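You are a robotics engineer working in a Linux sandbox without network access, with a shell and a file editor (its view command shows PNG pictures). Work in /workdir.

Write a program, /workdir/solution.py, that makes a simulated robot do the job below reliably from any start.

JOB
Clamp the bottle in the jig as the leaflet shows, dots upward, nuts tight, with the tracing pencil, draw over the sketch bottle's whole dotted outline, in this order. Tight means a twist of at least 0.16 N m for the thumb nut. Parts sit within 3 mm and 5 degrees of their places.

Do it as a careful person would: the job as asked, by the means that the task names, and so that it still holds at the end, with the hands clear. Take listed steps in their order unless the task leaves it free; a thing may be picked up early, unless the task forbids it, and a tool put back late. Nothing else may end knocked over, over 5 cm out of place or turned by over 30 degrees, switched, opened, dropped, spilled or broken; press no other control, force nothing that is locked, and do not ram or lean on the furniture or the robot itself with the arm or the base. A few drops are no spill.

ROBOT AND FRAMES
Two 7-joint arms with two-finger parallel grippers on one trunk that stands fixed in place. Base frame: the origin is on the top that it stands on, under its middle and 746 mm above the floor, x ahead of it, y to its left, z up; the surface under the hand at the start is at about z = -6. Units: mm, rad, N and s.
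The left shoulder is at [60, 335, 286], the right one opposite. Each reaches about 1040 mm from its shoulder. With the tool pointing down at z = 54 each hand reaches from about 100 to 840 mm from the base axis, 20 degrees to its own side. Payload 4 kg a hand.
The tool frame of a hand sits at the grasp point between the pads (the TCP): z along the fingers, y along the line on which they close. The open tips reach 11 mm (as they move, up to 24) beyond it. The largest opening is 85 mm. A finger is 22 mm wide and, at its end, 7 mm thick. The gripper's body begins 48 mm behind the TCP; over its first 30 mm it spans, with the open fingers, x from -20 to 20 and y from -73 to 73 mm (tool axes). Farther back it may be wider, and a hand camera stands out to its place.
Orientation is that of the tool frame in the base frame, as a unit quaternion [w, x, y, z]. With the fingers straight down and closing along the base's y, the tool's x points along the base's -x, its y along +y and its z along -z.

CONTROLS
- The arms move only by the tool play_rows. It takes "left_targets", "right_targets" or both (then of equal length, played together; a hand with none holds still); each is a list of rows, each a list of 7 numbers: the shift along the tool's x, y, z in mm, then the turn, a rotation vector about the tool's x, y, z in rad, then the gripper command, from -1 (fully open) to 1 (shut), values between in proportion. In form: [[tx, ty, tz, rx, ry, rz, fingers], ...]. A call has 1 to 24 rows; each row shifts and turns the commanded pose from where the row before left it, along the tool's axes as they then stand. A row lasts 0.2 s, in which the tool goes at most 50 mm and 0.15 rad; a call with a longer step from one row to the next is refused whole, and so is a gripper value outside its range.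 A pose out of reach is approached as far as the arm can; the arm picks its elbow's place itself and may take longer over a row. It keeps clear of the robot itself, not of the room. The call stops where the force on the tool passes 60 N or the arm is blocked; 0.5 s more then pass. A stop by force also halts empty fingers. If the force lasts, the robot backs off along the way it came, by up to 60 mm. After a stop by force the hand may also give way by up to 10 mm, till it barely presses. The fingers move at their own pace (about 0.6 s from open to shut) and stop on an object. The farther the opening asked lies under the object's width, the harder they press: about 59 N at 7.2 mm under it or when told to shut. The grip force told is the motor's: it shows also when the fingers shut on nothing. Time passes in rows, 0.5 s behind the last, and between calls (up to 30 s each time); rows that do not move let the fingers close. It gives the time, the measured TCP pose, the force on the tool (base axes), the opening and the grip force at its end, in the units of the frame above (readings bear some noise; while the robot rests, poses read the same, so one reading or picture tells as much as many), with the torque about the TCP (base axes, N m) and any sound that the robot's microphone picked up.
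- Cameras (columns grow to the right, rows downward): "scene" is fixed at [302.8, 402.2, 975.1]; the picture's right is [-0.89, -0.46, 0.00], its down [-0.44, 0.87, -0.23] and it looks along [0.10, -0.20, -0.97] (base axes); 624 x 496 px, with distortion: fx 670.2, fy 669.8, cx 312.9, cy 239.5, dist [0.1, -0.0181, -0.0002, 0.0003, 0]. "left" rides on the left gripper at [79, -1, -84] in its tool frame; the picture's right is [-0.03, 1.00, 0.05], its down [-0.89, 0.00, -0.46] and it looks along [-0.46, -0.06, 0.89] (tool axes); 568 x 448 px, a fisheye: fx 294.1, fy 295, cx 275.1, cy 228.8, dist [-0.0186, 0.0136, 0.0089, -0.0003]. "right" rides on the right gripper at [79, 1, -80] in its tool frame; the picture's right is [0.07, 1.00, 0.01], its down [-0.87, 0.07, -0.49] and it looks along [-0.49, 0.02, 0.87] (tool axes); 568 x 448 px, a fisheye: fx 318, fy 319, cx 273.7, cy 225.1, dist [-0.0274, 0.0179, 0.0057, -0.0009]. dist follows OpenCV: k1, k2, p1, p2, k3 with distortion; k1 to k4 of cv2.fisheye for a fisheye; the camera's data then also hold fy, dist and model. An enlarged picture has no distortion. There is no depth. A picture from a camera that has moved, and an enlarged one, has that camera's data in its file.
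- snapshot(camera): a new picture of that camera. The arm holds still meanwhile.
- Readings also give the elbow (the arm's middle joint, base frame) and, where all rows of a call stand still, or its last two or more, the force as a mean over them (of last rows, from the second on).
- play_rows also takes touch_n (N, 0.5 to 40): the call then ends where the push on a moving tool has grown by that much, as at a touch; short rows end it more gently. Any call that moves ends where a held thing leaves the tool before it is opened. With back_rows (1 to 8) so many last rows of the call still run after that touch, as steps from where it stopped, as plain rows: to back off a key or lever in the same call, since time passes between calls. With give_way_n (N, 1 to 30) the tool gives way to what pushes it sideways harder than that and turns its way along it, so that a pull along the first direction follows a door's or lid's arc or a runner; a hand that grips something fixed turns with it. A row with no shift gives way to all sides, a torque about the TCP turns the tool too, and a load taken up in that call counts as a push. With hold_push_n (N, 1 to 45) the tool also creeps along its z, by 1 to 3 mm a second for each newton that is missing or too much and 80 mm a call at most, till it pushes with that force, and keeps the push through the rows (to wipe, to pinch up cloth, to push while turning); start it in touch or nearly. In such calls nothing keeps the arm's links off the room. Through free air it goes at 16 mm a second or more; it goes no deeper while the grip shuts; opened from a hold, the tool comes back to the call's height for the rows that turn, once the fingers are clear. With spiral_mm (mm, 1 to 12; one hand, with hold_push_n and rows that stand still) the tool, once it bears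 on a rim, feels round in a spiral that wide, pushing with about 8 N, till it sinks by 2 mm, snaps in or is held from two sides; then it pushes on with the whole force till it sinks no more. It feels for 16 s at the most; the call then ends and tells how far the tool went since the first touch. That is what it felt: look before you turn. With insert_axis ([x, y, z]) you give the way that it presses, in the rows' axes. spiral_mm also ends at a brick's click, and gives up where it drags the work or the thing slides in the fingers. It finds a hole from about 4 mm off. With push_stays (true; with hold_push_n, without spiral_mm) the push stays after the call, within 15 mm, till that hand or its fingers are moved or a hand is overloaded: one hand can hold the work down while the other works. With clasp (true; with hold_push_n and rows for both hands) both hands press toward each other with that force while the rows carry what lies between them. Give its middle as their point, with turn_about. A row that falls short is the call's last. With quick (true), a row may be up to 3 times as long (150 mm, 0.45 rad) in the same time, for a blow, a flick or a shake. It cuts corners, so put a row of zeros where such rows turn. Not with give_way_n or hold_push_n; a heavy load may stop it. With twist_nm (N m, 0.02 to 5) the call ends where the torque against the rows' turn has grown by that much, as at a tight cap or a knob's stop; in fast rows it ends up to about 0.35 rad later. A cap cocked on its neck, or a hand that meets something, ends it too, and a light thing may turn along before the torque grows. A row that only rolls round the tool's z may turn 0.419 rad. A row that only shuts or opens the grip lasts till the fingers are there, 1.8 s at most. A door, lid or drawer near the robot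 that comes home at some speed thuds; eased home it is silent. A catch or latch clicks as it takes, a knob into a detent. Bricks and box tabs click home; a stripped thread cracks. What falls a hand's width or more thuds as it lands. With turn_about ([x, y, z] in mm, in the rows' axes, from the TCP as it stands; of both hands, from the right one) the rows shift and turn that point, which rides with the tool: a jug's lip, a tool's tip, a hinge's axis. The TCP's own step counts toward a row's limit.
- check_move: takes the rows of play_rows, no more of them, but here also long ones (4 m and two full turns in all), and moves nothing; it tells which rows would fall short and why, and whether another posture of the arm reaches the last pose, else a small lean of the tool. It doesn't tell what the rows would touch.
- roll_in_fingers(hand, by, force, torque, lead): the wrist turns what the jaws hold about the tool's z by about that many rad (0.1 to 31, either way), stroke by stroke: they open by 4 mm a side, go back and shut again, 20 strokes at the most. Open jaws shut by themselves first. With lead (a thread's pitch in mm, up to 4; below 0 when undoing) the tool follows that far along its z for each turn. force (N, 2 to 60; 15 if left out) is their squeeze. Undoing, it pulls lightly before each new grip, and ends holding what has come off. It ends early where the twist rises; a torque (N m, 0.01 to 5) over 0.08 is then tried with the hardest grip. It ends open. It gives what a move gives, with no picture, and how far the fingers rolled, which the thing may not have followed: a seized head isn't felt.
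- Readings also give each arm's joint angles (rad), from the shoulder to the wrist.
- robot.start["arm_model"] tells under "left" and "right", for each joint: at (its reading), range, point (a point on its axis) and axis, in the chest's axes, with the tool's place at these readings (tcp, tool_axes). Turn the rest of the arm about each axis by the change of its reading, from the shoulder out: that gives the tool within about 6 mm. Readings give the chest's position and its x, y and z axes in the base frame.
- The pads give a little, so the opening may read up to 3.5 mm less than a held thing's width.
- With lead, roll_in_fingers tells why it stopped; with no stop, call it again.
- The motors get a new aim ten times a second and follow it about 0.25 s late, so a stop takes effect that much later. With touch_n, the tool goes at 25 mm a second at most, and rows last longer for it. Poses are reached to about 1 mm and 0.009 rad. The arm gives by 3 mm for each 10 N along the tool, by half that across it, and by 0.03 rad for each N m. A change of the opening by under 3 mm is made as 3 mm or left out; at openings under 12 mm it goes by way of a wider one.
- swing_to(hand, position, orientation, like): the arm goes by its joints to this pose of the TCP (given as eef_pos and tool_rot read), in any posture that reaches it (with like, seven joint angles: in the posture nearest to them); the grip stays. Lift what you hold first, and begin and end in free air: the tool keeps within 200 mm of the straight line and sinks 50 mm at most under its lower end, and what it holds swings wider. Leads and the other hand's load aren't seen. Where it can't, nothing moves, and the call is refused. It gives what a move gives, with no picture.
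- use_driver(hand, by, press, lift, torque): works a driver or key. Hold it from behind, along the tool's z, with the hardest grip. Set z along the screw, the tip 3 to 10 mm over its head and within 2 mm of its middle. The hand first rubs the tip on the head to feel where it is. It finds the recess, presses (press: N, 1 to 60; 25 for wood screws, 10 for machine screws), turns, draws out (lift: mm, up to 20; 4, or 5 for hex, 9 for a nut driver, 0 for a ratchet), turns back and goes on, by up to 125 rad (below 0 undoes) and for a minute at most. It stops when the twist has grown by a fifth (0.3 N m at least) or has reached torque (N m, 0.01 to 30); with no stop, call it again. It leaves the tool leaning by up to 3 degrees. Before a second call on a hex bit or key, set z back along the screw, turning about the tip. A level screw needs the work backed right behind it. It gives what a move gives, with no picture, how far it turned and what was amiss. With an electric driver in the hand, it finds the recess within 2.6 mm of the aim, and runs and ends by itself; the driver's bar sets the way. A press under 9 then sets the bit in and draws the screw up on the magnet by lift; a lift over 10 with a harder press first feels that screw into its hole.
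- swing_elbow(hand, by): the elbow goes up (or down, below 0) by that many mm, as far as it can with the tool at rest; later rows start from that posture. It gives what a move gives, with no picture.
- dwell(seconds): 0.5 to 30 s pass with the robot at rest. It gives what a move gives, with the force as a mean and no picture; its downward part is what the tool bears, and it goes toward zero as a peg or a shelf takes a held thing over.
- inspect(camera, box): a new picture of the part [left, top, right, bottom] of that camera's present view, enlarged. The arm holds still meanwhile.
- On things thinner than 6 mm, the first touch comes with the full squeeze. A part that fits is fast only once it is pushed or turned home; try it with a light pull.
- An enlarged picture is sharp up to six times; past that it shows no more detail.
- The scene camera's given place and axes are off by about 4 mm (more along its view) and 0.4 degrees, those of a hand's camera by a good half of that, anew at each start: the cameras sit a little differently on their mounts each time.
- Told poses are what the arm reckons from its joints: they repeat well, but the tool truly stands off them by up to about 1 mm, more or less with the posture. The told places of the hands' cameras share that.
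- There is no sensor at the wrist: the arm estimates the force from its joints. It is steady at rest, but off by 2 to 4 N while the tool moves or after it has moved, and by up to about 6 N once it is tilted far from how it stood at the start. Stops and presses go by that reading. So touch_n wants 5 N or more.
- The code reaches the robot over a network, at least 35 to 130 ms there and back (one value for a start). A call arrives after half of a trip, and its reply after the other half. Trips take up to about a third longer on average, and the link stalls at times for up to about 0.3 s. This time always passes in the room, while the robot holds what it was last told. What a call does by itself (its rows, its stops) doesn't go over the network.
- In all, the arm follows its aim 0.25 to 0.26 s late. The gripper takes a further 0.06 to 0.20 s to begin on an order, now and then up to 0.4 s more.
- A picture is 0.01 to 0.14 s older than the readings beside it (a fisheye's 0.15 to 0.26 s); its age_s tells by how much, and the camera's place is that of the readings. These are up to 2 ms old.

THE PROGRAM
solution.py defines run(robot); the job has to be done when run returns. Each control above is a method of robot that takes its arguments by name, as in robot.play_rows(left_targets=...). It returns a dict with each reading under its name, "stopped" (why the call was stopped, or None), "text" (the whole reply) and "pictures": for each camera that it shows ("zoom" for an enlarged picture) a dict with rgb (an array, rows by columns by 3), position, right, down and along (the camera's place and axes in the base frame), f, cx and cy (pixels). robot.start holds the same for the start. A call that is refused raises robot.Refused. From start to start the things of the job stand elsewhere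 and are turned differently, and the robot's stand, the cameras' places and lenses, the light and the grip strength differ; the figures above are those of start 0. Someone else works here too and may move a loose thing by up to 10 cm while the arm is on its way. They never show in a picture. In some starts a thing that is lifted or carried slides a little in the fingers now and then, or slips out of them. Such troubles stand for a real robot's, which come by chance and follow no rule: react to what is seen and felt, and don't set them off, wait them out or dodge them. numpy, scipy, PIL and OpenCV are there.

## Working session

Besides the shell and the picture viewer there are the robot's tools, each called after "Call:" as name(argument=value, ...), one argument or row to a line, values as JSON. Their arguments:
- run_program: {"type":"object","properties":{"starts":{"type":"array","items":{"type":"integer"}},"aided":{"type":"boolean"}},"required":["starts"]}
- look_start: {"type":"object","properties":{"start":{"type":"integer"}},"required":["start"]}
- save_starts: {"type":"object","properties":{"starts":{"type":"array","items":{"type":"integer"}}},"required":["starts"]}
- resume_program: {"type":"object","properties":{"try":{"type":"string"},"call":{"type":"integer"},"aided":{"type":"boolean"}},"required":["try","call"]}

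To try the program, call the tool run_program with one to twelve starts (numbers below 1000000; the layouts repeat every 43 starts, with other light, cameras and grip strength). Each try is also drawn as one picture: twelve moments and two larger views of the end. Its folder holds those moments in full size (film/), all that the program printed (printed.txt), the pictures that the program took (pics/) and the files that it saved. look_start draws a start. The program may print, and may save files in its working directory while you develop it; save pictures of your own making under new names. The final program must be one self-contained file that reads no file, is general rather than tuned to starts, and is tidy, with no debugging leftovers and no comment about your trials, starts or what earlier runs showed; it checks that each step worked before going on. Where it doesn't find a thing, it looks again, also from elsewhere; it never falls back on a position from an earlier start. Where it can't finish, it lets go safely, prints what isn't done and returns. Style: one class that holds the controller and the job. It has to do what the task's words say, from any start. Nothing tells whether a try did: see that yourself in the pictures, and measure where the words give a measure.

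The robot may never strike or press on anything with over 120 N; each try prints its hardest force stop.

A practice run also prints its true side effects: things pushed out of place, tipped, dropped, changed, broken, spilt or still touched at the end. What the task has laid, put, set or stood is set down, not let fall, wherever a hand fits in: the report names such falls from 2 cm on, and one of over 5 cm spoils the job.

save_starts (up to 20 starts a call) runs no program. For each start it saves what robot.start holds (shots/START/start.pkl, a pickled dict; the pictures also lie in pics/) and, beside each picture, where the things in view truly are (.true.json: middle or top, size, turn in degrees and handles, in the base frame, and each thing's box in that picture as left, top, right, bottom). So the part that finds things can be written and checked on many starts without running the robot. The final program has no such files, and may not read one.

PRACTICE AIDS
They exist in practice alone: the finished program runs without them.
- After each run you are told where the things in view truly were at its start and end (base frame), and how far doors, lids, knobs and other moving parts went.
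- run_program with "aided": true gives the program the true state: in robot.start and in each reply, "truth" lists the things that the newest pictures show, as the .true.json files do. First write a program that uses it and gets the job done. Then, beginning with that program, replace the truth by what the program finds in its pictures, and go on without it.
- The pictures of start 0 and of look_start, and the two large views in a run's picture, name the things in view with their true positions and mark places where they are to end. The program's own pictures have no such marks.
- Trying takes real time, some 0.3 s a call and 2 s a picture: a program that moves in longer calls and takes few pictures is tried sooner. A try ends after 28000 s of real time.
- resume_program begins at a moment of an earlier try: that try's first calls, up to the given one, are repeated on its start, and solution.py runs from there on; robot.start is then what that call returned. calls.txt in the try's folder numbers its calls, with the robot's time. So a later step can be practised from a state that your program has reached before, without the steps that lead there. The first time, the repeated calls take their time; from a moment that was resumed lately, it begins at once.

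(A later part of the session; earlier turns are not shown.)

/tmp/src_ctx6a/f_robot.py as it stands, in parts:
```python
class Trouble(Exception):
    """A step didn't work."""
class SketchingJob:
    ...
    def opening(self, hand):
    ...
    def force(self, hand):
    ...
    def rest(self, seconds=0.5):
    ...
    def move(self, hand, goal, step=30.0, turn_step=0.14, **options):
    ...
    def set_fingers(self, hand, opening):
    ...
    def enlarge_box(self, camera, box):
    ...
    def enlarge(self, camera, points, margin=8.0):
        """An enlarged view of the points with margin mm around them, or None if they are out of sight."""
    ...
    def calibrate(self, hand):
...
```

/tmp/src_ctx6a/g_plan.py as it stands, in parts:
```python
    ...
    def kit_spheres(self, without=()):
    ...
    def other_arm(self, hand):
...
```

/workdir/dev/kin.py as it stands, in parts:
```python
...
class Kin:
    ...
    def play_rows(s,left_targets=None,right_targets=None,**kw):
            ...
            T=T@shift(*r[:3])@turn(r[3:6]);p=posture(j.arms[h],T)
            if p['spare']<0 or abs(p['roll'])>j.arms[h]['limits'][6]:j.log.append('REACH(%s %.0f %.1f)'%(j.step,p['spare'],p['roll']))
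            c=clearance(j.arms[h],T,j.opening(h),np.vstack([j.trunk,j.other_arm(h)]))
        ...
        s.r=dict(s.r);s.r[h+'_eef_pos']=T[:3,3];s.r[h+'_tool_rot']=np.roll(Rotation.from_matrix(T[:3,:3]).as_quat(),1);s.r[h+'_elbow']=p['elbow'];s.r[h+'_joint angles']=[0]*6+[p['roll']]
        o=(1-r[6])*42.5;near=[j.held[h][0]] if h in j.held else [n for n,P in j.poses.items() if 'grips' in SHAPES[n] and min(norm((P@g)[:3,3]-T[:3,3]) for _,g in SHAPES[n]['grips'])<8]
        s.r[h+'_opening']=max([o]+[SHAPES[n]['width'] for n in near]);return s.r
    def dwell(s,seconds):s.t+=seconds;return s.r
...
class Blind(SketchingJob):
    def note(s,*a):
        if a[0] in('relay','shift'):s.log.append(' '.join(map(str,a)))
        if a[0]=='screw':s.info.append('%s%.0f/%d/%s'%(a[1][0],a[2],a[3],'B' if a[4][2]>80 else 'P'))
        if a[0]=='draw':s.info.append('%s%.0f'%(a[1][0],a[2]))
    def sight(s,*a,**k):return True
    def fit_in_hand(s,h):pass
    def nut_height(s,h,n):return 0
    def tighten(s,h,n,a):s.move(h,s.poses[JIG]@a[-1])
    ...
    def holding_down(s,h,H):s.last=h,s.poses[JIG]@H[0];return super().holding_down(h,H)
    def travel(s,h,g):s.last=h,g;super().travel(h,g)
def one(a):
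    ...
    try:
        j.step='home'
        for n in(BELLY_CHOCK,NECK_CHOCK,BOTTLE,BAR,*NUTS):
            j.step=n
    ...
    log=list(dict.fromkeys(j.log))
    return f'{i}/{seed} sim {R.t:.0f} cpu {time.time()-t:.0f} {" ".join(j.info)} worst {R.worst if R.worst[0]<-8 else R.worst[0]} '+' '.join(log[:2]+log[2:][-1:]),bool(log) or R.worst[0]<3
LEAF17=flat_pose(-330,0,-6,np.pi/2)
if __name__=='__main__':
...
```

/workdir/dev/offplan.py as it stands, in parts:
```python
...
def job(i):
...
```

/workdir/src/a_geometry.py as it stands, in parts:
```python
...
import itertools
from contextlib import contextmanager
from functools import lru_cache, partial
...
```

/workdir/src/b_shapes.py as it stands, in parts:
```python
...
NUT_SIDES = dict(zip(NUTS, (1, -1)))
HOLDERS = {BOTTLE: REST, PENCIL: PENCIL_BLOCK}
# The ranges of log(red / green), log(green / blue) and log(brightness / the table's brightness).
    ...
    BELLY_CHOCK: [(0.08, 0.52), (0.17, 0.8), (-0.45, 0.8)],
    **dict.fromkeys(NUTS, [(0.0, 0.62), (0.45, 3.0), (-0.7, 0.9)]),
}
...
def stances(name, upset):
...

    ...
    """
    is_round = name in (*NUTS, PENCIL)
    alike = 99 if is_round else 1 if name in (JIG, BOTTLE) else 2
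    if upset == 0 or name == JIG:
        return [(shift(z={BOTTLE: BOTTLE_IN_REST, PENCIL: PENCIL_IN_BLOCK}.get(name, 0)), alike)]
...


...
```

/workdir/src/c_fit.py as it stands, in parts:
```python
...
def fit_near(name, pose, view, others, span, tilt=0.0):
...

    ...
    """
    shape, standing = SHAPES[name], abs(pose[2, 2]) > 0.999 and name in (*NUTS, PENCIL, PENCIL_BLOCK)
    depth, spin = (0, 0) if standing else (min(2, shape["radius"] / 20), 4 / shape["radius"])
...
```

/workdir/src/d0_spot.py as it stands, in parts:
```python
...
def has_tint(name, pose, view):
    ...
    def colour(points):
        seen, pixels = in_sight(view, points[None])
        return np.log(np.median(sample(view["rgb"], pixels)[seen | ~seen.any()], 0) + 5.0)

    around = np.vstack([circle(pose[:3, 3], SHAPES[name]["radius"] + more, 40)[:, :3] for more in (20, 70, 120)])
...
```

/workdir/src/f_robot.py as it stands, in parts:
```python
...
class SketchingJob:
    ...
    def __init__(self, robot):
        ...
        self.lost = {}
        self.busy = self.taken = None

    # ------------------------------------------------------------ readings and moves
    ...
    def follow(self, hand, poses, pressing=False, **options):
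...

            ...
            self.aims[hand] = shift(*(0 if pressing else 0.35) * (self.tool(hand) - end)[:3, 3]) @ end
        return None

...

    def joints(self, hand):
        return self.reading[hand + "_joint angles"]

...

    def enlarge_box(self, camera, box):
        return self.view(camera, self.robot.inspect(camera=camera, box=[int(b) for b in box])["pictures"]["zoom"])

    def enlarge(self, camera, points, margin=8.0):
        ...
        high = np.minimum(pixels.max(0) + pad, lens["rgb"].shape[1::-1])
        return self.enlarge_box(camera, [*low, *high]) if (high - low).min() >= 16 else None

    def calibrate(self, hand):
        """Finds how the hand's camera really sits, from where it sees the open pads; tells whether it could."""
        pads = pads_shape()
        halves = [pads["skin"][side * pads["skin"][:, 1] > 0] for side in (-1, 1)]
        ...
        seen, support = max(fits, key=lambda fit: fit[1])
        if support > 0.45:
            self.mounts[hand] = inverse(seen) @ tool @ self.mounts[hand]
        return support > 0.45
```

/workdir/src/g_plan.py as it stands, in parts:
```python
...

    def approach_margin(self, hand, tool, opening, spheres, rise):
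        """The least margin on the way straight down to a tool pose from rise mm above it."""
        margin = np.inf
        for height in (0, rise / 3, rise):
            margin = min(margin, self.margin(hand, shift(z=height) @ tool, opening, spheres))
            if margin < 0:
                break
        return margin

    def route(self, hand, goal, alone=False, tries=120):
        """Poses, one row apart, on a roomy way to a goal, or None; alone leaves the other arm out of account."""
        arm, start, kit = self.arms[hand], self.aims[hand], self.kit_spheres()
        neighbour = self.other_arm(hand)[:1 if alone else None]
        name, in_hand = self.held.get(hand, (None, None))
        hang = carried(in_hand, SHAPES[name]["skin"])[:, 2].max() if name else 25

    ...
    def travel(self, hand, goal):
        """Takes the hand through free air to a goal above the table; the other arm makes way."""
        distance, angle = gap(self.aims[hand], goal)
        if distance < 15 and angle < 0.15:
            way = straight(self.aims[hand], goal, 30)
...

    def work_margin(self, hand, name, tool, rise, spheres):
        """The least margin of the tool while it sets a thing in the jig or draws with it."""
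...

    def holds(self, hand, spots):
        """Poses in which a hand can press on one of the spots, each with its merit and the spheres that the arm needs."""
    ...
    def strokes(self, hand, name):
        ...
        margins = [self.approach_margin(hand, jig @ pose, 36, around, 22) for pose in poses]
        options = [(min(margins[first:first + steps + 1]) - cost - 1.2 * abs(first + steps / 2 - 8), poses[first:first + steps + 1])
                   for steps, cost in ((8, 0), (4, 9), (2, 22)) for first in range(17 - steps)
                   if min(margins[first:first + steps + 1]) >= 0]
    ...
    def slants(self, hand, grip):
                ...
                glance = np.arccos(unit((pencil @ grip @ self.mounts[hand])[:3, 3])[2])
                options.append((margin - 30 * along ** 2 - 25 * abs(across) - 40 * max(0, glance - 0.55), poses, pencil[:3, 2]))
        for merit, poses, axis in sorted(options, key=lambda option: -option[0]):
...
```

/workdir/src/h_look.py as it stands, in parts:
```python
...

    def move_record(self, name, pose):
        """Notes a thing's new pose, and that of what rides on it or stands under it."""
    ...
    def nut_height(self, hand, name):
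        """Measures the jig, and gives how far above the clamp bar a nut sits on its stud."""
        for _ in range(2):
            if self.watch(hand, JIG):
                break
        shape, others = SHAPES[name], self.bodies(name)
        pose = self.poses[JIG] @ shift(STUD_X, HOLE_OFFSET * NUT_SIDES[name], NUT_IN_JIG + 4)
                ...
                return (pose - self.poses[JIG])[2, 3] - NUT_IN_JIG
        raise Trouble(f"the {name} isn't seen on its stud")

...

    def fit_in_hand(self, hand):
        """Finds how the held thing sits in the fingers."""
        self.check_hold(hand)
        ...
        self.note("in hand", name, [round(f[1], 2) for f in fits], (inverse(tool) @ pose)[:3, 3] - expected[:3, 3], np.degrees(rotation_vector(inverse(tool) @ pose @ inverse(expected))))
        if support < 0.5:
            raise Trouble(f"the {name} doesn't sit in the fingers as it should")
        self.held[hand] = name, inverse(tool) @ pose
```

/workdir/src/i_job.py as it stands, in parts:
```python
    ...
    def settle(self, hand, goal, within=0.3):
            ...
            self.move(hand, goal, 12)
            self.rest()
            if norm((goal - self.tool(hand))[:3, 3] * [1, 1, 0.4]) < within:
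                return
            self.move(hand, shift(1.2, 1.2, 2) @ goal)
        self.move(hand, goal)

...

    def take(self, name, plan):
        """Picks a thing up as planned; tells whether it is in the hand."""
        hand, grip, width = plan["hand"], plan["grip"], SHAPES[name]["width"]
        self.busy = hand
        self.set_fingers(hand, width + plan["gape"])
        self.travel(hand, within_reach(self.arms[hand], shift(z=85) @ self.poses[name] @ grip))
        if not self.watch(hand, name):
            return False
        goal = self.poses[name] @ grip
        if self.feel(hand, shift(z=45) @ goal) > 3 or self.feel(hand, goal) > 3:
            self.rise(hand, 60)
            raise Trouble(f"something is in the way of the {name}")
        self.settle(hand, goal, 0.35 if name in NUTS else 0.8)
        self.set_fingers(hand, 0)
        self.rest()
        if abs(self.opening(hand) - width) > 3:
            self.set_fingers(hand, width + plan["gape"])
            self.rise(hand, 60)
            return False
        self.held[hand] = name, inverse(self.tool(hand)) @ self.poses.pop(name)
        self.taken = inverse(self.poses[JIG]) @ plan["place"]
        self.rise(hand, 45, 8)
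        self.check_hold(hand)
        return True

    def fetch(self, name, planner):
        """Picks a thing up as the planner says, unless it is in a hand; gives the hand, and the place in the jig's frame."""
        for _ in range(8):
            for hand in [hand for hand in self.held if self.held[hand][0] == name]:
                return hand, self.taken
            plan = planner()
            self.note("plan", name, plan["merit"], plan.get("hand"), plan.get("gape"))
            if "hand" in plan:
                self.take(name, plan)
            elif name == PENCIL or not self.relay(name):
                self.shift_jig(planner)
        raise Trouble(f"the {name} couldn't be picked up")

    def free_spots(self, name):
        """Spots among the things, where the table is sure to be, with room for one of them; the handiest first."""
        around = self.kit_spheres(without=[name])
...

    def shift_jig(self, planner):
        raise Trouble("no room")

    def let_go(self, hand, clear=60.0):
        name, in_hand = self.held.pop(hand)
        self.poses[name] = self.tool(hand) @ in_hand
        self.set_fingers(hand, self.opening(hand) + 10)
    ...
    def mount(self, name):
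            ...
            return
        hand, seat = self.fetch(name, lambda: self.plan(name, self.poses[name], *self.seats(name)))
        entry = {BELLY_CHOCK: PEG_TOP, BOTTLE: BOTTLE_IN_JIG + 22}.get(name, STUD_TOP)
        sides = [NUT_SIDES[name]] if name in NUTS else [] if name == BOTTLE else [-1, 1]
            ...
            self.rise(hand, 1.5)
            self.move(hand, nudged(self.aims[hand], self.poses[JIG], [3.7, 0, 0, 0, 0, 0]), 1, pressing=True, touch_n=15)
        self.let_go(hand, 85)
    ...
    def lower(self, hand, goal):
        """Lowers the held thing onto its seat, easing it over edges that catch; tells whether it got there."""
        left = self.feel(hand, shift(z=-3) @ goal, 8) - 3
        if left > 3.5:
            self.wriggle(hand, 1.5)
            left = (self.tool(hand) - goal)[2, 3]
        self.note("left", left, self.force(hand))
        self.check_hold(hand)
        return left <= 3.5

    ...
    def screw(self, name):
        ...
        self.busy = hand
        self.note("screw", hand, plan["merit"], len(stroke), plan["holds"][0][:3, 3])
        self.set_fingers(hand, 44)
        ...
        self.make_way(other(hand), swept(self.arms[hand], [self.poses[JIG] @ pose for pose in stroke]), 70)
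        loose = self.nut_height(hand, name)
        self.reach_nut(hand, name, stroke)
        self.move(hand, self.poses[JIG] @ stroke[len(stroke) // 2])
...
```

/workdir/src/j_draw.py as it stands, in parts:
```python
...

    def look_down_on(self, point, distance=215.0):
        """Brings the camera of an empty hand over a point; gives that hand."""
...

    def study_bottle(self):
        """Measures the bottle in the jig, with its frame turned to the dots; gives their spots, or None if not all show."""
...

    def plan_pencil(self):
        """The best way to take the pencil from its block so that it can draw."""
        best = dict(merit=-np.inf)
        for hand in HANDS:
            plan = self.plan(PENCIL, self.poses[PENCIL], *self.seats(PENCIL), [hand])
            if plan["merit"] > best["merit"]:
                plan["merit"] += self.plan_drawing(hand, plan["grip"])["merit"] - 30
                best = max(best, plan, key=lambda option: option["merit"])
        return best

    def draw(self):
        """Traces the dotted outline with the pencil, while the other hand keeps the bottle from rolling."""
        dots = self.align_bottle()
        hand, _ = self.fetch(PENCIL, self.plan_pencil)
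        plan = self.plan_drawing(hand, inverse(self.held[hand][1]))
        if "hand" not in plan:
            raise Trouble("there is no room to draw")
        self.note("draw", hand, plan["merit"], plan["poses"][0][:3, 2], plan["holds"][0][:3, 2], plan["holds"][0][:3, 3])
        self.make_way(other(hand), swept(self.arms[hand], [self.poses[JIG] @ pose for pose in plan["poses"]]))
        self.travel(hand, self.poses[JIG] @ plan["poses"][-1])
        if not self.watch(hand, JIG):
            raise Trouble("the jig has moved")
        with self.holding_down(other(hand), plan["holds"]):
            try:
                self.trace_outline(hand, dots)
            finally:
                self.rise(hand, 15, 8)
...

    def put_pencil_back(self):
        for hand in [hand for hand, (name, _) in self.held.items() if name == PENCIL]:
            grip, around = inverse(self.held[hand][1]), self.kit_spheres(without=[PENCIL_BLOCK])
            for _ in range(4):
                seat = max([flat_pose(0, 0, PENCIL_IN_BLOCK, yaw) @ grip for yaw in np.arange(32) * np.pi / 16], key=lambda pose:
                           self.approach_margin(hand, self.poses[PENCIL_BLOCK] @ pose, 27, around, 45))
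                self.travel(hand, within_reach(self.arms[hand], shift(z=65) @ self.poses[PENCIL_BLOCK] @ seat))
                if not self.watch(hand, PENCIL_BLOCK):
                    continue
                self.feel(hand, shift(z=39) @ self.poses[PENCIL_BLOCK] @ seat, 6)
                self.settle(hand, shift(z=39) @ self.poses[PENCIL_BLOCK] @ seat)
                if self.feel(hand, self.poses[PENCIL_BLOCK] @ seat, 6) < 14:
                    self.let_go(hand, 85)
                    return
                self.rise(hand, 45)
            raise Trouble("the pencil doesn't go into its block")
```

```bash
cd /workdir/dev && export OMP_NUM_THREADS=1; python3 - <<'E'
from ed import *
edit('src/b_shapes.py',
('''HOLDERS = {BOTTLE''','''KIT = (JIG, BOTTLE, PENCIL, BAR, NECK_CHOCK, BELLY_CHOCK, *NUTS)
ROUND = (*NUTS, PENCIL, PENCIL_BLOCK)
HOLDERS = {BOTTLE'''),
('''    **dict.fromkeys(NUTS, [(0.0''','''    PENCIL_BLOCK: [(-0.1, 0.65), (0.1, 1.2), (-0.7, 0.8)],
    **dict.fromkeys(NUTS, [(0.0'''),
("is_round = name in (*NUTS, PENCIL)\n","is_round = name in ROUND\n"),
("if upset == 0 or name == JIG:","if upset == 0 or name in (JIG, PENCIL_BLOCK):"))
edit('src/c_fit.py',("name in (*NUTS, PENCIL, PENCIL_BLOCK)","name in ROUND"))
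edit('src/d0_spot.py',("""        seen, pixels = in_sight(view, points[None])
""","""        seen, pixels = in_sight(view, points[None])
        seen &= ~hidden(points, view["pose"][:3, 3], view["screens"])
"""))
edit('src/f_robot.py',("""        self.busy = self.taken = None
""","""        self.calibration = dict.fromkeys(HANDS, 0.0)
        self.busy = self.last_goal = None
        self.spoilt = []
"""),
('''    def enlarge_box(self, camera, box):
        return self.view(camera, self.robot.inspect(camera=camera, box=[int(b) for b in box])["pictures"]["zoom"])
''','''    def snapshot(self, camera):
        """A new view of the camera's whole field, with the part of it that the robot leaves clear."""
        view = self.view(camera, self.robot.snapshot(camera=camera)["pictures"][camera])
        arms = [finger_spheres(self.tool(hand), self.opening(hand)) if hand == camera else self.other_arm(other(hand))
                for hand in HANDS]
        return dict(view, clear=clear_pixels(view, np.vstack([self.trunk, *arms])), tones={})
'''),
('''        return self.enlarge_box(camera, [*low, *high]) if (high - low).min() >= 16 else None
''','''        if (high - low).min() < 16:
            return None
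        return self.view(camera, self.robot.inspect(camera=camera, box=[int(b) for b in (*low, *high)])["pictures"]["zoom"])
'''),
('''from where it sees the open pads; tells whether it could."""
''','''from where it sees the open pads, unless that is well known."""
        if self.calibration[hand] > 0.85 or self.opening(hand) < 84:
            return
'''),
('''        if support > 0.45:
            self.mounts[hand] = inverse(seen) @ tool @ self.mounts[hand]
        return support > 0.45''','''        self.note("calibrate", hand, support)
        if support > self.calibration[hand]:
            self.calibration[hand], self.mounts[hand] = support, inverse(seen) @ tool @ self.mounts[hand]'''),
('''    def joints(self, hand):''','''    def holder(self, name):
        return next((hand for hand in self.held if self.held[hand][0] == name), None)

    def joints(self, hand):'''))

between('src/g_plan.py','    def approach_margin','    def route','''    def approach_margin(self, hand, tool, opening, spheres, rise):
        """The least margin on the way to a tool pose from rise mm above it or behind it."""
        tips = carried(inverse(self.poses[JIG]) @ tool, tip_corners(opening))
        margin = 30 if (tips[:, 2] > PLATE_TOP * (np.abs(tips[:, :2]) < [PLATE_END, PLATE_SIDE]).all(1)).all() else -1
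        for pose in [shift(z=height) @ tool for height in (0, rise / 3, rise)] + [tool @ shift(z=-45)] * int(tool[2, 2] > -0.97):
            if margin >= 0:
                margin = min(margin, self.margin(hand, pose, opening, spheres))
        return margin

    def doubt(self, hand, tool):
        """A cost for tool poses like those that have led nowhere in the present step."""
        gaps = [gap(at_height(tool, 0), at_height(pose, 0)) for tried, pose in self.spoilt if tried == hand]
        return sum(30 * max(0.15, 1 - angle) for distance, angle in gaps if distance < 70)

''')
edit('src/g_plan.py',('''        distance, angle = gap(self.aims[hand], goal)
        if distance < 15''','''        self.busy, self.last_goal = hand, goal
        distance, angle = gap(self.aims[hand], goal)
        if distance < 15'''))
between('src/g_plan.py','    def work_margin','    def holds','''    def plan(self, name, pose, grips, places, rise=45, touched=(), hands=HANDS):
        """The best way to bring a thing from a pose, or in the hand that has it, to one of the places.

        Touched are the things that it meets there. A plan has a merit, and if there is a way, all else about it.
        """
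        holder = self.holder(name) if pose is None else None
        if holder:
            grips, hands = [(0, inverse(self.held[holder][1]), self.opening(holder))], [holder]
        around, beside = self.kit_spheres(without=[name, HOLDERS.get(name)]), self.kit_spheres(without=[name, *touched])
        best = dict(merit=-np.inf)
        for (cost, grip, width), hand in itertools.product(grips, hands):
            cost += 0 if holder else 3 * (hand != self.busy) + self.doubt(hand, pose @ grip)
            if 30 - cost <= best["merit"]:
                continue
            taking, gape = (30, 0) if holder else max(
                (self.approach_margin(hand, pose @ grip, width + gape, around, 45) * share, gape) for gape, share in ((20, 1), (9, 0.6)))
            for place in places:
                if taking < 0 or taking - cost <= best["merit"]:
                    break
                margin = min(taking, self.approach_margin(hand, place @ grip, width + 10, beside, rise))
                merit = margin - cost - self.doubt(hand, place @ grip)
                if margin >= 0 and merit > best["merit"]:
                    best = dict(merit=merit, hand=hand, grip=grip, width=width, gape=gape, place=place)
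        return best

    def plan_seat(self, name, pose=None, hands=HANDS):
        """The best way to bring a thing to its seat in the jig, which takes one of its usual grips."""
        pose, grips = self.poses.get(name) if pose is None else pose, SHAPES[name]["grips"]
        if pose is None:
            grip = inverse(self.held[self.holder(name)][1])
            if not any(np.less(gap(grip, usual), (12, 0.25)).all() for _, usual, _ in grips):
                return dict(merit=-np.inf)
        return self.plan(name, pose, grips, *self.seats(name), [JIG, *self.fitted], hands)

    def free_spots(self, name):
        """Spots among the things, where the table is sure to be, with room for one of them; the handiest first."""
        around = self.kit_spheres(without=[name])
        around = around[around[:, 2] < 200]
        spread = hull([point[:2] for point in [pose[:3, 3] for pose in self.poses.values()] + list(self.trunk[self.trunk[:, 2] < 1])
                       + list(carried(self.poses[LEAFLET], grid((-300, 300), (-250, 0), [0])))])
        spots = grid(np.arange(-300, 800, 20), np.arange(-600, 600, 20))
        spots = spots[(spots @ spread[:, :2].T + spread[:, 2]).max(1) < 0]
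        room = (cdist(spots, around[:, :2]) - around[:, 3]).min(1) - SHAPES[name]["radius"]
        order, chosen = np.argsort(norm(spots - HANDY) - 4 * room.clip(None, 80)), []
        for spot in spots[order][room[order] > 20]:
            if all(norm(spot - earlier) > 90 for earlier in chosen):
                chosen.append(spot)
        return chosen[:10]

    def plan_relay(self, name):
        """A way to a spot from which a thing can go on to the jig, or else onto its end, from which it can be righted."""
        pose, shape = self.poses.get(name), SHAPES[name]
        upright = pose is not None and pose[2, 2] > 0.95
        grips = shape["grips"] + ([] if pose is None or name == PENCIL and upright else turning_grips(name, pose))
        if name == PENCIL:
            places = [self.poses[PENCIL_BLOCK] @ flat_pose(0, 0, PENCIL_IN_BLOCK, yaw) for yaw in np.arange(32) * np.pi / 16]
            return self.plan(name, pose, grips, [] if upright else places, touched=[PENCIL_BLOCK])
        ends = np.unique([side * np.pi / 2 * axis for axis, _, _ in shape.get("pinches", []) if not axis[2] for side in (1, -1)], axis=0)
        for rotations, spot in itertools.product(([0 * X], [] if upright else ends), self.free_spots(name)):
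            places = [flat_pose(*spot, self.table, yaw) @ resting(name, rotation)
                      for yaw in np.arange(8) * np.pi / 4 for rotation in rotations]
            while places:
                plan = self.plan(name, pose, grips, places)
                if "hand" in plan and (rotations is ends or "hand" in self.plan_seat(name, plan["place"])):
                    return plan
                places = [place for place in places if place is not plan.get("place", place)]
        return dict(merit=-np.inf)

''')
edit('src/g_plan.py',("- cost - 1.2 * abs(first + steps / 2 - 8), poses[first:first + steps + 1])","- cost - 1.2 * abs(first + steps / 2 - 8)\n                    - self.doubt(hand, jig @ poses[first]), poses[first:first + steps + 1])"),
("                options.append((margin - 30 * along ** 2 - 25 * abs(across) - 40 * max(0, glance - 0.55), poses, pencil[:3, 2]))",
"                cost = 30 * along ** 2 + 25 * abs(across) + 40 * max(0, glance - 0.55) + self.doubt(hand, jig @ poses[-1])\n                options.append((margin - cost, poses, pencil[:3, 2]))"))

between('src/h_look.py','    def move_record','    def nut_height','''    def riders(self, name):
        """The things that move along with one."""
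        held_by = HOLDERS.get(name)
        together = held_by in self.poses and name in self.poses and gap(self.poses[held_by], self.poses[name])[0] < 20
        return self.fitted if name == JIG else [held_by] if together else []

    def move_record(self, name, pose):
        """Notes a thing's new pose, and that of what has moved along."""
        change = pose @ inverse(self.poses.get(name, pose))
        for part in self.riders(name):
            if name == JIG or abs(pose[2, 3] - self.poses[name][2, 3]) < 8:
                self.poses[part] = change @ self.poses[part]
        if name in HOLDERS:
            self.poses.setdefault(HOLDERS[name], pose @ shift(z=-PENCIL_IN_BLOCK * (name == PENCIL)))
        if name == JIG:
            self.table = pose[2, 3]
        self.poses[name] = pose

    def sight(self, hand, name, details=(), tilt=0.0):
        """Fits a thing close to where it is thought to be; tells whether it is there."""
        shape, others = SHAPES[name], self.bodies(name)
        view = self.enlarge(hand, carried(self.poses[name], shape["skin"]), 14)
        pose, support = fit_near(name, self.poses[name], view, others, 11, tilt) if view else (self.poses[name], 0)
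        self.note("sight", name, round(support, 2), (inverse(self.poses[name]) @ pose)[:3, 3], np.degrees(rotation_vector(inverse(self.poses[name]) @ pose)))
        if support < 0.45:
            return False
        closer = self.enlarge(hand, carried(pose, details)) if len(details) else None
        if closer:
            pose, _ = refine_pose(shape, pose, [closer], pose @ shift(*np.mean(details, 0)), [0.5, 0.5, 0, 0, 0, 0.002],
                                  others, reaches=(1.0, 0.8))
        self.move_record(name, pose)
        return True

    def watch(self, hand, name, details=()):
        """Looks at a thing till it is seen at rest; tells whether it is still about where it was thought to be."""
        first, last = self.poses[name], None
        for _ in range(6):
            self.rest(0.7)
            if not self.sight(hand, name, details if last is not None else ()):
                self.search(name)
                return False
            if last is not None and gap(last, self.poses[name])[0] < 1.0:
                break
            last = self.poses[name]
        return gap(first, self.poses[name])[0] < 14

    def look_down_on(self, point, distance=215.0, aside=15.0):
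        """Brings a hand's camera over a point, which then lies by aside mm toward the fingers; gives that hand."""
        kit, options = self.kit_spheres(), []
        for hand, yaw, lean, share in itertools.product(HANDS, np.arange(12) * np.pi / 6, (0, 0.3), (1, 0.85)):
            tool = pointing_down(0, 0, 0, yaw) @ turn(lean * Y)
            wanted = shift(*(point + share * distance * Z - carried(tool, self.mounts[hand][:3, 3] - aside * X))) @ tool
            tool = within_reach(self.arms[hand], wanted)
            margin = self.margin(hand, tool, self.opening(hand), kit)
            cost = 4 * (hand != self.busy) + 2 * gap(tool, self.aims[hand])[1] + 10 * lean - 30 * share + 0.3 * gap(tool, wanted)[0]
            options.append((margin - 200 * (margin < 0) - cost - self.doubt(hand, tool), hand, tool))
        _, hand, tool = max(options, key=lambda option: option[:2])
        self.travel(hand, tool)
        self.rest()
        return hand

    def measure_jig(self):
        """Measures the jig from above; gives the hand that looks at it."""
        for _ in range(3):
            hand = self.look_down_on(carried(self.poses[JIG], (-10, 0, BOTTLE_IN_JIG)), 250, 45)
            if self.watch(hand, JIG):
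                return hand
        raise Trouble("the jig base isn't at rest")

''')
edit('src/h_look.py',('''        """Measures the jig, and gives how far above the clamp bar a nut sits on its stud."""
        for _ in range(2):
            if self.watch(hand, JIG):
                break
''','''        """How far above the clamp bar a nut sits on its stud, or None if it isn't seen there."""
'''),('''        raise Trouble(f"the {name} isn't seen on its stud")''','''        return None'''))
open('../src/h_search.py','w').write('''
    # ------------------------------------------------------------ finding things

    def find_leaflet(self):
        """Finds the leaflet, which also tells where the walls are. Till then the hands only draw in and turn."""
        views = []
        for least in (0.55, 0.5, 0.4):
            views += [self.snapshot(camera) for camera in ("scene", *HANDS)]
            score, pose = spot_leaflet(views, self.table)
            self.note("leaflet", score, pose[:3, 3], np.degrees(yaw_of(pose)))
            if score > least:
                self.poses[LEAFLET] = pose @ shift(y=-6)
                return
            for hand in HANDS:
                drawn_in = at_radius(self.arms[hand], at_height(self.aims[hand], 370), 300)
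                self.move(hand, at_height(self.aims[hand], 370), touch_n=15)
                self.move(hand, drawn_in @ turn(-0.4 * self.arms[hand]["roll_sense"] * self.joints(hand)[6] * Z), touch_n=15)
            self.rest()
        raise Trouble("the leaflet isn't found")

    def is_vacant(self, name, pose):
        """Whether a thing can be at a pose: before the leaflet, in nothing else, and off the table only by something."""
        points = carried(pose, core(name))
        depth = max([depth_in(SHAPES[part], carried(inverse(place), points)).max() for part, place in self.poses.items()
                     if part not in (name, LEAFLET, HOLDERS.get(name), *self.riders(name))], default=-np.inf)
        aloft = carried(pose, SHAPES[name]["skin"])[:, 2].min() > self.table + 17
        return depth < 1 and (depth > -25 or not aloft) and carried(inverse(self.poses[LEAFLET]), points)[:, 1].mean() < 0

    def recognise(self, hand, name, poses, count):
        """Of the first vacant poses, the one that enlarged views bear out best, with its support."""
        shape, others, views, best = SHAPES[name], self.bodies(name), [], (-np.inf, None, 0.0)
        for pose in itertools.islice(filter(partial(self.is_vacant, name), poses), count):
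            skin = carried(pose, shape["skin"])
            view = next((view for view in views if in_picture(view, project(view, skin)).all()), None)
            if view is None and len(views) < 4:
                view = self.enlarge(hand, skin, 20)
                views += [view] if view else []
            if view:
                pose, support = fit_near(name, pose, view, others, 5)
                edges = len(edge_profiles(shape, pose, [view], pose, 1, others)[0])
                self.note("  try", name, round(support, 2), edges, pose[:3, 3], pose[2, :3], view["file"])
                best = max(best, ((support - 0.5) * np.sqrt(edges), pose, support), key=lambda option: option[0])
        return best[1:]

    def identify(self, view, name, middle, upsets):
        """Looks for a thing round a middle in a hand's view; tells whether it was found."""
        view, poses, best = dict(view, screens=self.bodies(name)), [], (None, 0.0)
        for upset in range(upsets + 1):
            poses = poses[:2] + list(itertools.islice(spot(name, upset, view, middle, (260, 180, 90)[upset]), 60))
            if upset >= min(upsets, 1):
                best = max(best, self.recognise(view["camera"], name, poses, (3, 12, 40)[upset]), key=lambda fit: fit[1])
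            if best[1] > 0.72:
                break
        self.note("identify", name, round(best[1], 2))
        if best[1] > 0.58:
            self.move_record(name, best[0])
            self.lost.pop(name, None)
        return best[1] > 0.58

    def search(self, *names):
        """Looks for things from one place after another, each time where they are likeliest to be."""
        area = grid(np.arange(-640, 660, 40), np.arange(-640, 0, 40), [0])
        chance = 0.05 + (np.abs(area[:, :2] - [15, -290]) < [450, 220]).all(1)
        area, missing = carried(at_height(self.poses[LEAFLET], self.table), area), list(names)
        last = self.lost.get(names[0], self.poses.get(names[0]))
        if last is not None:
            chance += 3000 * np.exp(-norm(area[:, :2] - last[:2, 3]) / 45)
        for look in range(16):
            if look == 6:
                chance += self.hints(missing[0], area) * chance.sum()
            middle = area[(np.exp(-(cdist(area, area) / 190) ** 2) @ chance).argmax()]
            chance *= 1 - 0.5 * (norm(area - middle) < 130)
            try:
                view = self.snapshot(self.look_down_on(middle, 380, 90))
            except Trouble:
                continue
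            finally:
                self.spoilt.append((self.busy, self.last_goal))
            self.note("look", self.busy, middle, view["file"])
            self.calibrate(self.busy)
            missing = [name for name in missing if not self.identify(view, name, middle, 2 if name in self.lost else int(look > 7))]
            if not missing:
                return
            clear = np.mean([in_sight(view, area[None] + offset)[0][0] for offset in grid((-40, 40), (-40, 40), [0])], 0)
            chance *= 1 - 0.92 * clear ** 2 * (np.abs(area - middle).max(1) < 230)
        raise Trouble(f"the {missing[0]} isn't found")

    def hints(self, name, area):
        """Which points of the area lie by something that the scene camera might take for a thing."""
        view = self.snapshot("scene")
        poses = [pose for upset in (0, 1) for pose in
                 itertools.islice(filter(partial(self.is_vacant, name), spot(name, upset, view, area.mean(0), 600)), 2)]
        return sum(norm(area - pose[:3, 3]) < 60 for pose in poses)

    def survey(self):
        """Finds the leaflet, the kit and the table's height."""
        for hand in HANDS:
            self.calibrate(hand)
        if LEAFLET not in self.poses:
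            self.find_leaflet()
        missing = [name for name in KIT if name not in self.poses]
        if missing:
            self.search(*missing)
        self.measure_jig()
        for name in KIT:
            usual = self.table + stances(name, 0)[0][0][2, 3]
            if abs(self.poses[name][2, 3] - usual) < 8:
                self.move_record(name, at_height(self.poses[name], usual))
''')

between('src/i_job.py','    def take','    def shift_jig','''    def take(self, name, plan):
        """Picks a thing up as planned, unless it turns out to have moved."""
        hand, grip, width = plan["hand"], plan["grip"], plan["width"]
        self.set_fingers(hand, width + plan["gape"])
        self.travel(hand, within_reach(self.arms[hand], shift(z=15) @ self.poses[name] @ grip @ shift(z=-70)))
        if not self.watch(hand, name):
            return
        goal = self.poses[name] @ grip
        for pose in (goal @ shift(z=-45), goal):
            self.feel(hand, pose)
            if gap(self.tool(hand), pose)[0] > 3.5:
                self.move(hand, self.tool(hand) @ shift(z=-50), 10)
                raise Trouble(f"something is in the way of the {name}")
        self.settle(hand, goal, 0.35 if name in NUTS else 0.8)
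        self.set_fingers(hand, 0)
        self.rest()
        if abs(self.opening(hand) - width) > 3:
            self.set_fingers(hand, width + plan["gape"])
            self.rise(hand, 60)
            raise Trouble(f"the fingers missed the {name}")
        self.held[hand] = name, inverse(self.tool(hand)) @ self.poses.pop(name)
        self.rise(hand, 45, 8)
        self.check_hold(hand)

    def fetch(self, name, planner):
        """Gets a thing into a hand in a grip that the planner can use, by way of other places if need be; gives the plan."""
        for _ in range(14):
            if name in self.lost:
                self.search(name)
            hand, plan = self.holder(name), planner()
            if hand and "hand" in plan:
                return plan
            if "hand" not in plan:
                plan = self.plan_relay(name)
                self.note("relay", name, plan["merit"], plan.get("place", np.eye(4))[:3, 2:].T.ravel())
            self.note("plan", name, plan["merit"], plan.get("hand"), plan.get("gape"))
            if "hand" not in plan:
                self.shift_jig(planner)
            elif not hand:
                self.take(name, plan)
            elif name == PENCIL:
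                self.put_pencil_back()
            else:
                self.set_down(hand, plan["place"])
        raise Trouble(f"the {name} couldn't be picked up")

    def set_down(self, hand, place):
        self.travel(hand, shift(z=45) @ place @ inverse(self.held[hand][1]))
        self.fit_in_hand(hand, 0)
        self.feel(hand, shift(z=-5) @ place @ inverse(self.held[hand][1]), 6)
        self.let_go(hand)

''')
edit('src/i_job.py',('''    def let_go(self, hand, clear=60.0):
''','''    def let_go(self, hand, clear=60.0):
        self.check_hold(hand)
'''),
('''        hand, seat = self.fetch(name, lambda: self.plan(name, self.poses[name], *self.seats(name)))
''','''        if name in self.lost and self.is_seated(self.measure_jig(), name):
            return
        plan = self.fetch(name, partial(self.plan_seat, name))
        hand, seat = plan["hand"], inverse(self.poses[JIG]) @ plan["place"]
'''),
("[3.7, 0, 0, 0, 0, 0]","[3, 0, 0, 0, 0, 0]"),
('''        self.rest()
        self.poses[name] = self.poses[JIG] @ seat
        self.fitted.append(name)
        self.sight(hand, name, tilt=0.03)
''','''        self.lost[name] = self.poses[name]
        if not (self.watch(hand, JIG) and self.is_seated(hand, name) or self.is_seated(self.measure_jig(), name)):
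            raise Trouble(f"the {name} doesn't sit in its place")

    def is_seated(self, hand, name):
        """Looks whether a part sits in its place in the jig, and notes it as fitted or as lost."""
        seat = self.poses[name] = self.seats(name)[0][0]
        if name in NUTS:
            height = self.nut_height(hand, name)
            seated = height is not None and height < THREAD_TOP - NUT_IN_JIG + 3.5
        else:
            seated = self.sight(hand, name, tilt=0.03) and np.less(gap(seat, self.poses[name]), (7 if name == BOTTLE else 2.7, 0.07)).all()
        if seated:
            self.fitted.append(name)
        del (self.lost if seated else self.poses)[name]
        return seated
'''),
('''        left = self.feel(hand, shift(z=-3) @ goal, 8) - 3
        if left > 3.5:
            self.wriggle(hand, 1.5)
            left = (self.tool(hand) - goal)[2, 3]
        self.note("left", left, self.force(hand))
        self.check_hold(hand)
''','''        left, before = self.feel(hand, shift(z=-3) @ goal, 8) - 3, np.inf
        self.check_hold(hand)
        while 3.5 < left < before - 2:
            self.wriggle(hand, 1.5)
            self.check_hold(hand)
            left, before = (self.tool(hand) - goal)[2, 3], left
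        self.note("left", left, self.force(hand))
'''),
("        self.busy = hand\n        self.note(\"screw\"","        self.note(\"screw\""),
('''        loose = self.nut_height(hand, name)
''','''        if not self.watch(hand, JIG):
            raise Trouble("the jig has moved")
        loose = self.nut_height(hand, name)
        if loose is None:
            raise Trouble(f"the {name} isn't seen on its stud")
'''))
edit('src/h_look.py',('''    def fit_in_hand(self, hand):
        """Finds how the held thing sits in the fingers."""''','''    def fit_in_hand(self, hand, least=0.45):
        """Finds how the held thing sits in the fingers."""'''),
('''        if support < 0.5:
            raise Trouble(f"the {name} doesn't sit in the fingers as it should")
        self.held[hand] = name, inverse(tool) @ pose''','''        if support < least:
            raise Trouble(f"the {name} doesn't sit in the fingers as it should")
        if support > 0.45:
            self.held[hand] = name, inverse(tool) @ pose'''))
between('src/j_draw.py','    def look_down_on','    def study_bottle','')
between('src/j_draw.py','    def plan_pencil','        self.note("draw"','''    def plan_pencil(self):
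        """The best way to draw with the pencil, and to take it for that."""
        best = dict(merit=-np.inf)
        for hand in [self.holder(PENCIL)] if self.holder(PENCIL) else HANDS:
            plan = self.plan_seat(PENCIL, hands=[hand])
            if plan["merit"] > best["merit"]:
                drawing = self.plan_drawing(hand, plan["grip"])
                best = max(best, {**plan, **drawing, "merit": plan["merit"] + drawing["merit"] - 30}, key=lambda option: option["merit"])
        return best

    def draw(self):
        """Traces the dotted outline with the pencil, while the other hand keeps the bottle from rolling."""
        self.put_pencil_back()
        dots = self.align_bottle()
        plan = self.fetch(PENCIL, self.plan_pencil)
        hand = plan["hand"]
''')
between('src/j_draw.py','    def put_pencil_back',None,'''    def put_pencil_back(self):
        """Stands the pencil in its block, wherever it is."""
        for _ in range(8):
            if PENCIL in self.lost:
                self.search(PENCIL)
            if self.riders(PENCIL):
                return
            hand, plan = self.holder(PENCIL), self.plan_relay(PENCIL)
            if "hand" not in plan:
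                break
            if not hand:
                self.take(PENCIL, plan)
                continue
            seat = inverse(self.poses[PENCIL_BLOCK]) @ plan["place"] @ plan["grip"]
            self.travel(hand, within_reach(self.arms[hand], shift(z=65) @ self.poses[PENCIL_BLOCK] @ seat))
            if self.watch(hand, PENCIL_BLOCK):
                goal = self.poses[PENCIL_BLOCK] @ seat
                self.feel(hand, shift(z=39) @ goal, 6)
                self.settle(hand, shift(z=39) @ goal)
                if self.feel(hand, goal, 6) < 14:
                    self.let_go(hand, 85)
                    self.watch(hand, PENCIL)
                else:
                    self.rise(hand, 45)
                    self.fit_in_hand(hand, 0)
        raise Trouble("the pencil doesn't go into its block")
''')
open('../src/k_steps.py','w').write('''
    # ------------------------------------------------------------ the whole job

    def recover(self):
        """After trouble, notes what has left the fingers and gets both hands up into free air."""
        self.rest(1.5)
        for hand in HANDS:
            with suppress(Trouble):
                self.check_hold(hand)
            self.aims[hand] = self.tool(hand)
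            low = self.table + 150 - self.aims[hand][2, 3]
            if low > 0:
                self.rise(hand, low, 8)

    def attempt(self, step, tries=8):
        """Carries a step out, trying other ways after trouble; gives the last trouble if none worked."""
        self.spoilt.clear()
        for _ in range(tries):
            try:
                step()
                return None
            except (Trouble, self.robot.Refused) as trouble:
                reason = str(trouble)
                self.note("TROUBLE", reason)
            if self.busy:
                self.spoilt.append((self.busy, self.last_goal))
            self.recover()
        return reason

    def steps(self):
        yield "finding the kit", self.survey
        for name in (BELLY_CHOCK, NECK_CHOCK, BOTTLE, BAR, *NUTS):
            yield f"fitting the {name}", partial(self.mount, name)
            if name == BOTTLE:
                yield "turning the dots upward", self.align_bottle
        for name in NUTS:
            yield f"tightening the {name}", partial(self.screw, name)
        yield "tracing the outline", self.draw
        yield "putting the pencil back", self.put_pencil_back
''')
edit('src/a_geometry.py',('import contextmanager','import contextmanager, suppress'))
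# offline kinematic test
edit('dev/kin.py',("for _,g in SHAPES[n]['grips'])<8]","for _,g,_ in SHAPES[n]['grips']+turning_grips(n,P))<8]"),
("s.r[h+'_opening']=max([o]+[SHAPES[n]['width'] for n in near])","s.r[h+'_opening']=max([o]+[np.ptp(carried(j.held[h][1] if h in j.held else inverse(T)@j.poses[n],SHAPES[n]['skin'])[:,1]) for n in near])"),
("def fit_in_hand(s,h):pass","def fit_in_hand(s,h,l=0):pass\n    def survey(s):pass\n    def search(s,n):s.lost.pop(n)"),
("        if a[0]=='screw'","        if a[0]=='TROUBLE':s.log.append(f'[{s.step[:5]+s.step[-16:]}: {a[1][-24:]}]');s.dump()\n        if a[0]=='screw'"),
("    def travel(s,h,g)","    def dump(s):\n        if sum(l[0]=='[' for l in s.log)==1:pickle.dump({k:v for k,v in vars(s).items() if k!='robot'},open(s.file,'wb'))\n    def travel(s,h,g)"),
("s.log.append(' '.join(map(str,a)))","s.log.append('%s %s %.0f'%a[:3])"),
("LEAF17=flat_pose(-330,0,-6,np.pi/2)","LEAF17=pickle.load(open('/workdir/dev/leaf17.pkl','rb'))"))
between('dev/kin.py',"    try:\n        j.step='home'","    return f'{i}","""    j.file=f'/tmp/fail{i}_{seed}.pkl'
    for n in KIT:
        if n not in j.poses:j.poses[n]=flat_pose(*j.free_spots(n)[-1],j.table,0)@stances(n,0)[0][0];j.move_record(n,j.poses[n])
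    if seed>=100:
        n=KIT[1+(i+seed)%6];S=[s for s,_ in stances(n,1)[::2]];F=j.free_spots(n);k=rng.integers(len(S));j.log.append(f'upset {n} {k}')
        j.poses[n]=flat_pose(*F[rng.integers(len(F))],j.table,rng.uniform(0,7))@S[k]
    for j.step,step in j.steps():
        if j.attempt(step):j.log.append('FAIL');break
    log=[l+'*%d'%j.log.count(l)*(j.log.count(l)>1) for l in dict.fromkeys(j.log)]
""")
edit('dev/kin.py',("log[:2]+log[2:][-1:]","log[:4]+log[4:][-1:]"),("'REACH(%s %.0f %.1f)'%(j.step,p['spare'],p['roll'])","'REACH(%s %s)'%(j.step[:5]+j.step[-16:],'far' if p['spare']<0 else 'roll')"))
E
cat > t.py <<'E'
from offplan import *
j=job(17);j.robot.snapshot=lambda camera:j.robot.start
s,P=spot_leaflet([j.snapshot(c) for c in('scene',*HANDS)],-6);print(s,P[:3,3],yaw_of(P));pickle.dump(P@shift(y=-6),open('leaf17.pkl','wb'))
E
python3 t.py; time python3 kin.py 0 4 13 12 17 31 36 20 29 37 6 41 15
```

```text
0.6548678278923035 [-106.   56.   -6.] 1.3613568165555772multiprocessing.pool.RemoteTraceback: 
"""
Traceback (most recent call last):
  File "/workdir/dev/kin.py", line 62, in one
    if j.attempt(step):j.log.append('FAIL');break
       ~~~~~~~~~^^^^^^
  File "/tmp/lib_.py", line 2173, in attempt
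    step()
    ~~~~^^
  File "/workdir/dev/kin.py", line 37, in align_bottle
    s.poses[BOTTLE]=s.poses[JIG]@shift(z=60.5);s.look_down_on(carried(s.poses[BOTTLE],(25,0,26)));s.turn_bottle(1,.09)
                                                                                                  ~~~~~~~~~~~~~^^^^^^^
  File "/tmp/lib_.py", line 1974, in turn_bottle
    for hand, (cost, grip), most in itertools.product(HANDS, SHAPES[BOTTLE]["grips"], (0.8, 0.4, 0.2)):
              ^^^^^^^^^^^^
ValueError: too many values to unpack (expected 2)
"""

The above exception was the direct cause of the following exception:

Traceback (most recent call last):
  File "/workdir/dev/kin.py", line 70, in <module>
    for s,bad in p.imap(one,[(i,seed) for i in ids or range(43)]):
                 ~~~~~~^^^^^^^^^^^^^^^^^^^^^^^^^^^^^^^^^^^^^^^^^^
ValueError: too many values to unpack (expected 2)

real	0m1.674s
user	0m2.851s
sys	0m0.089s
```

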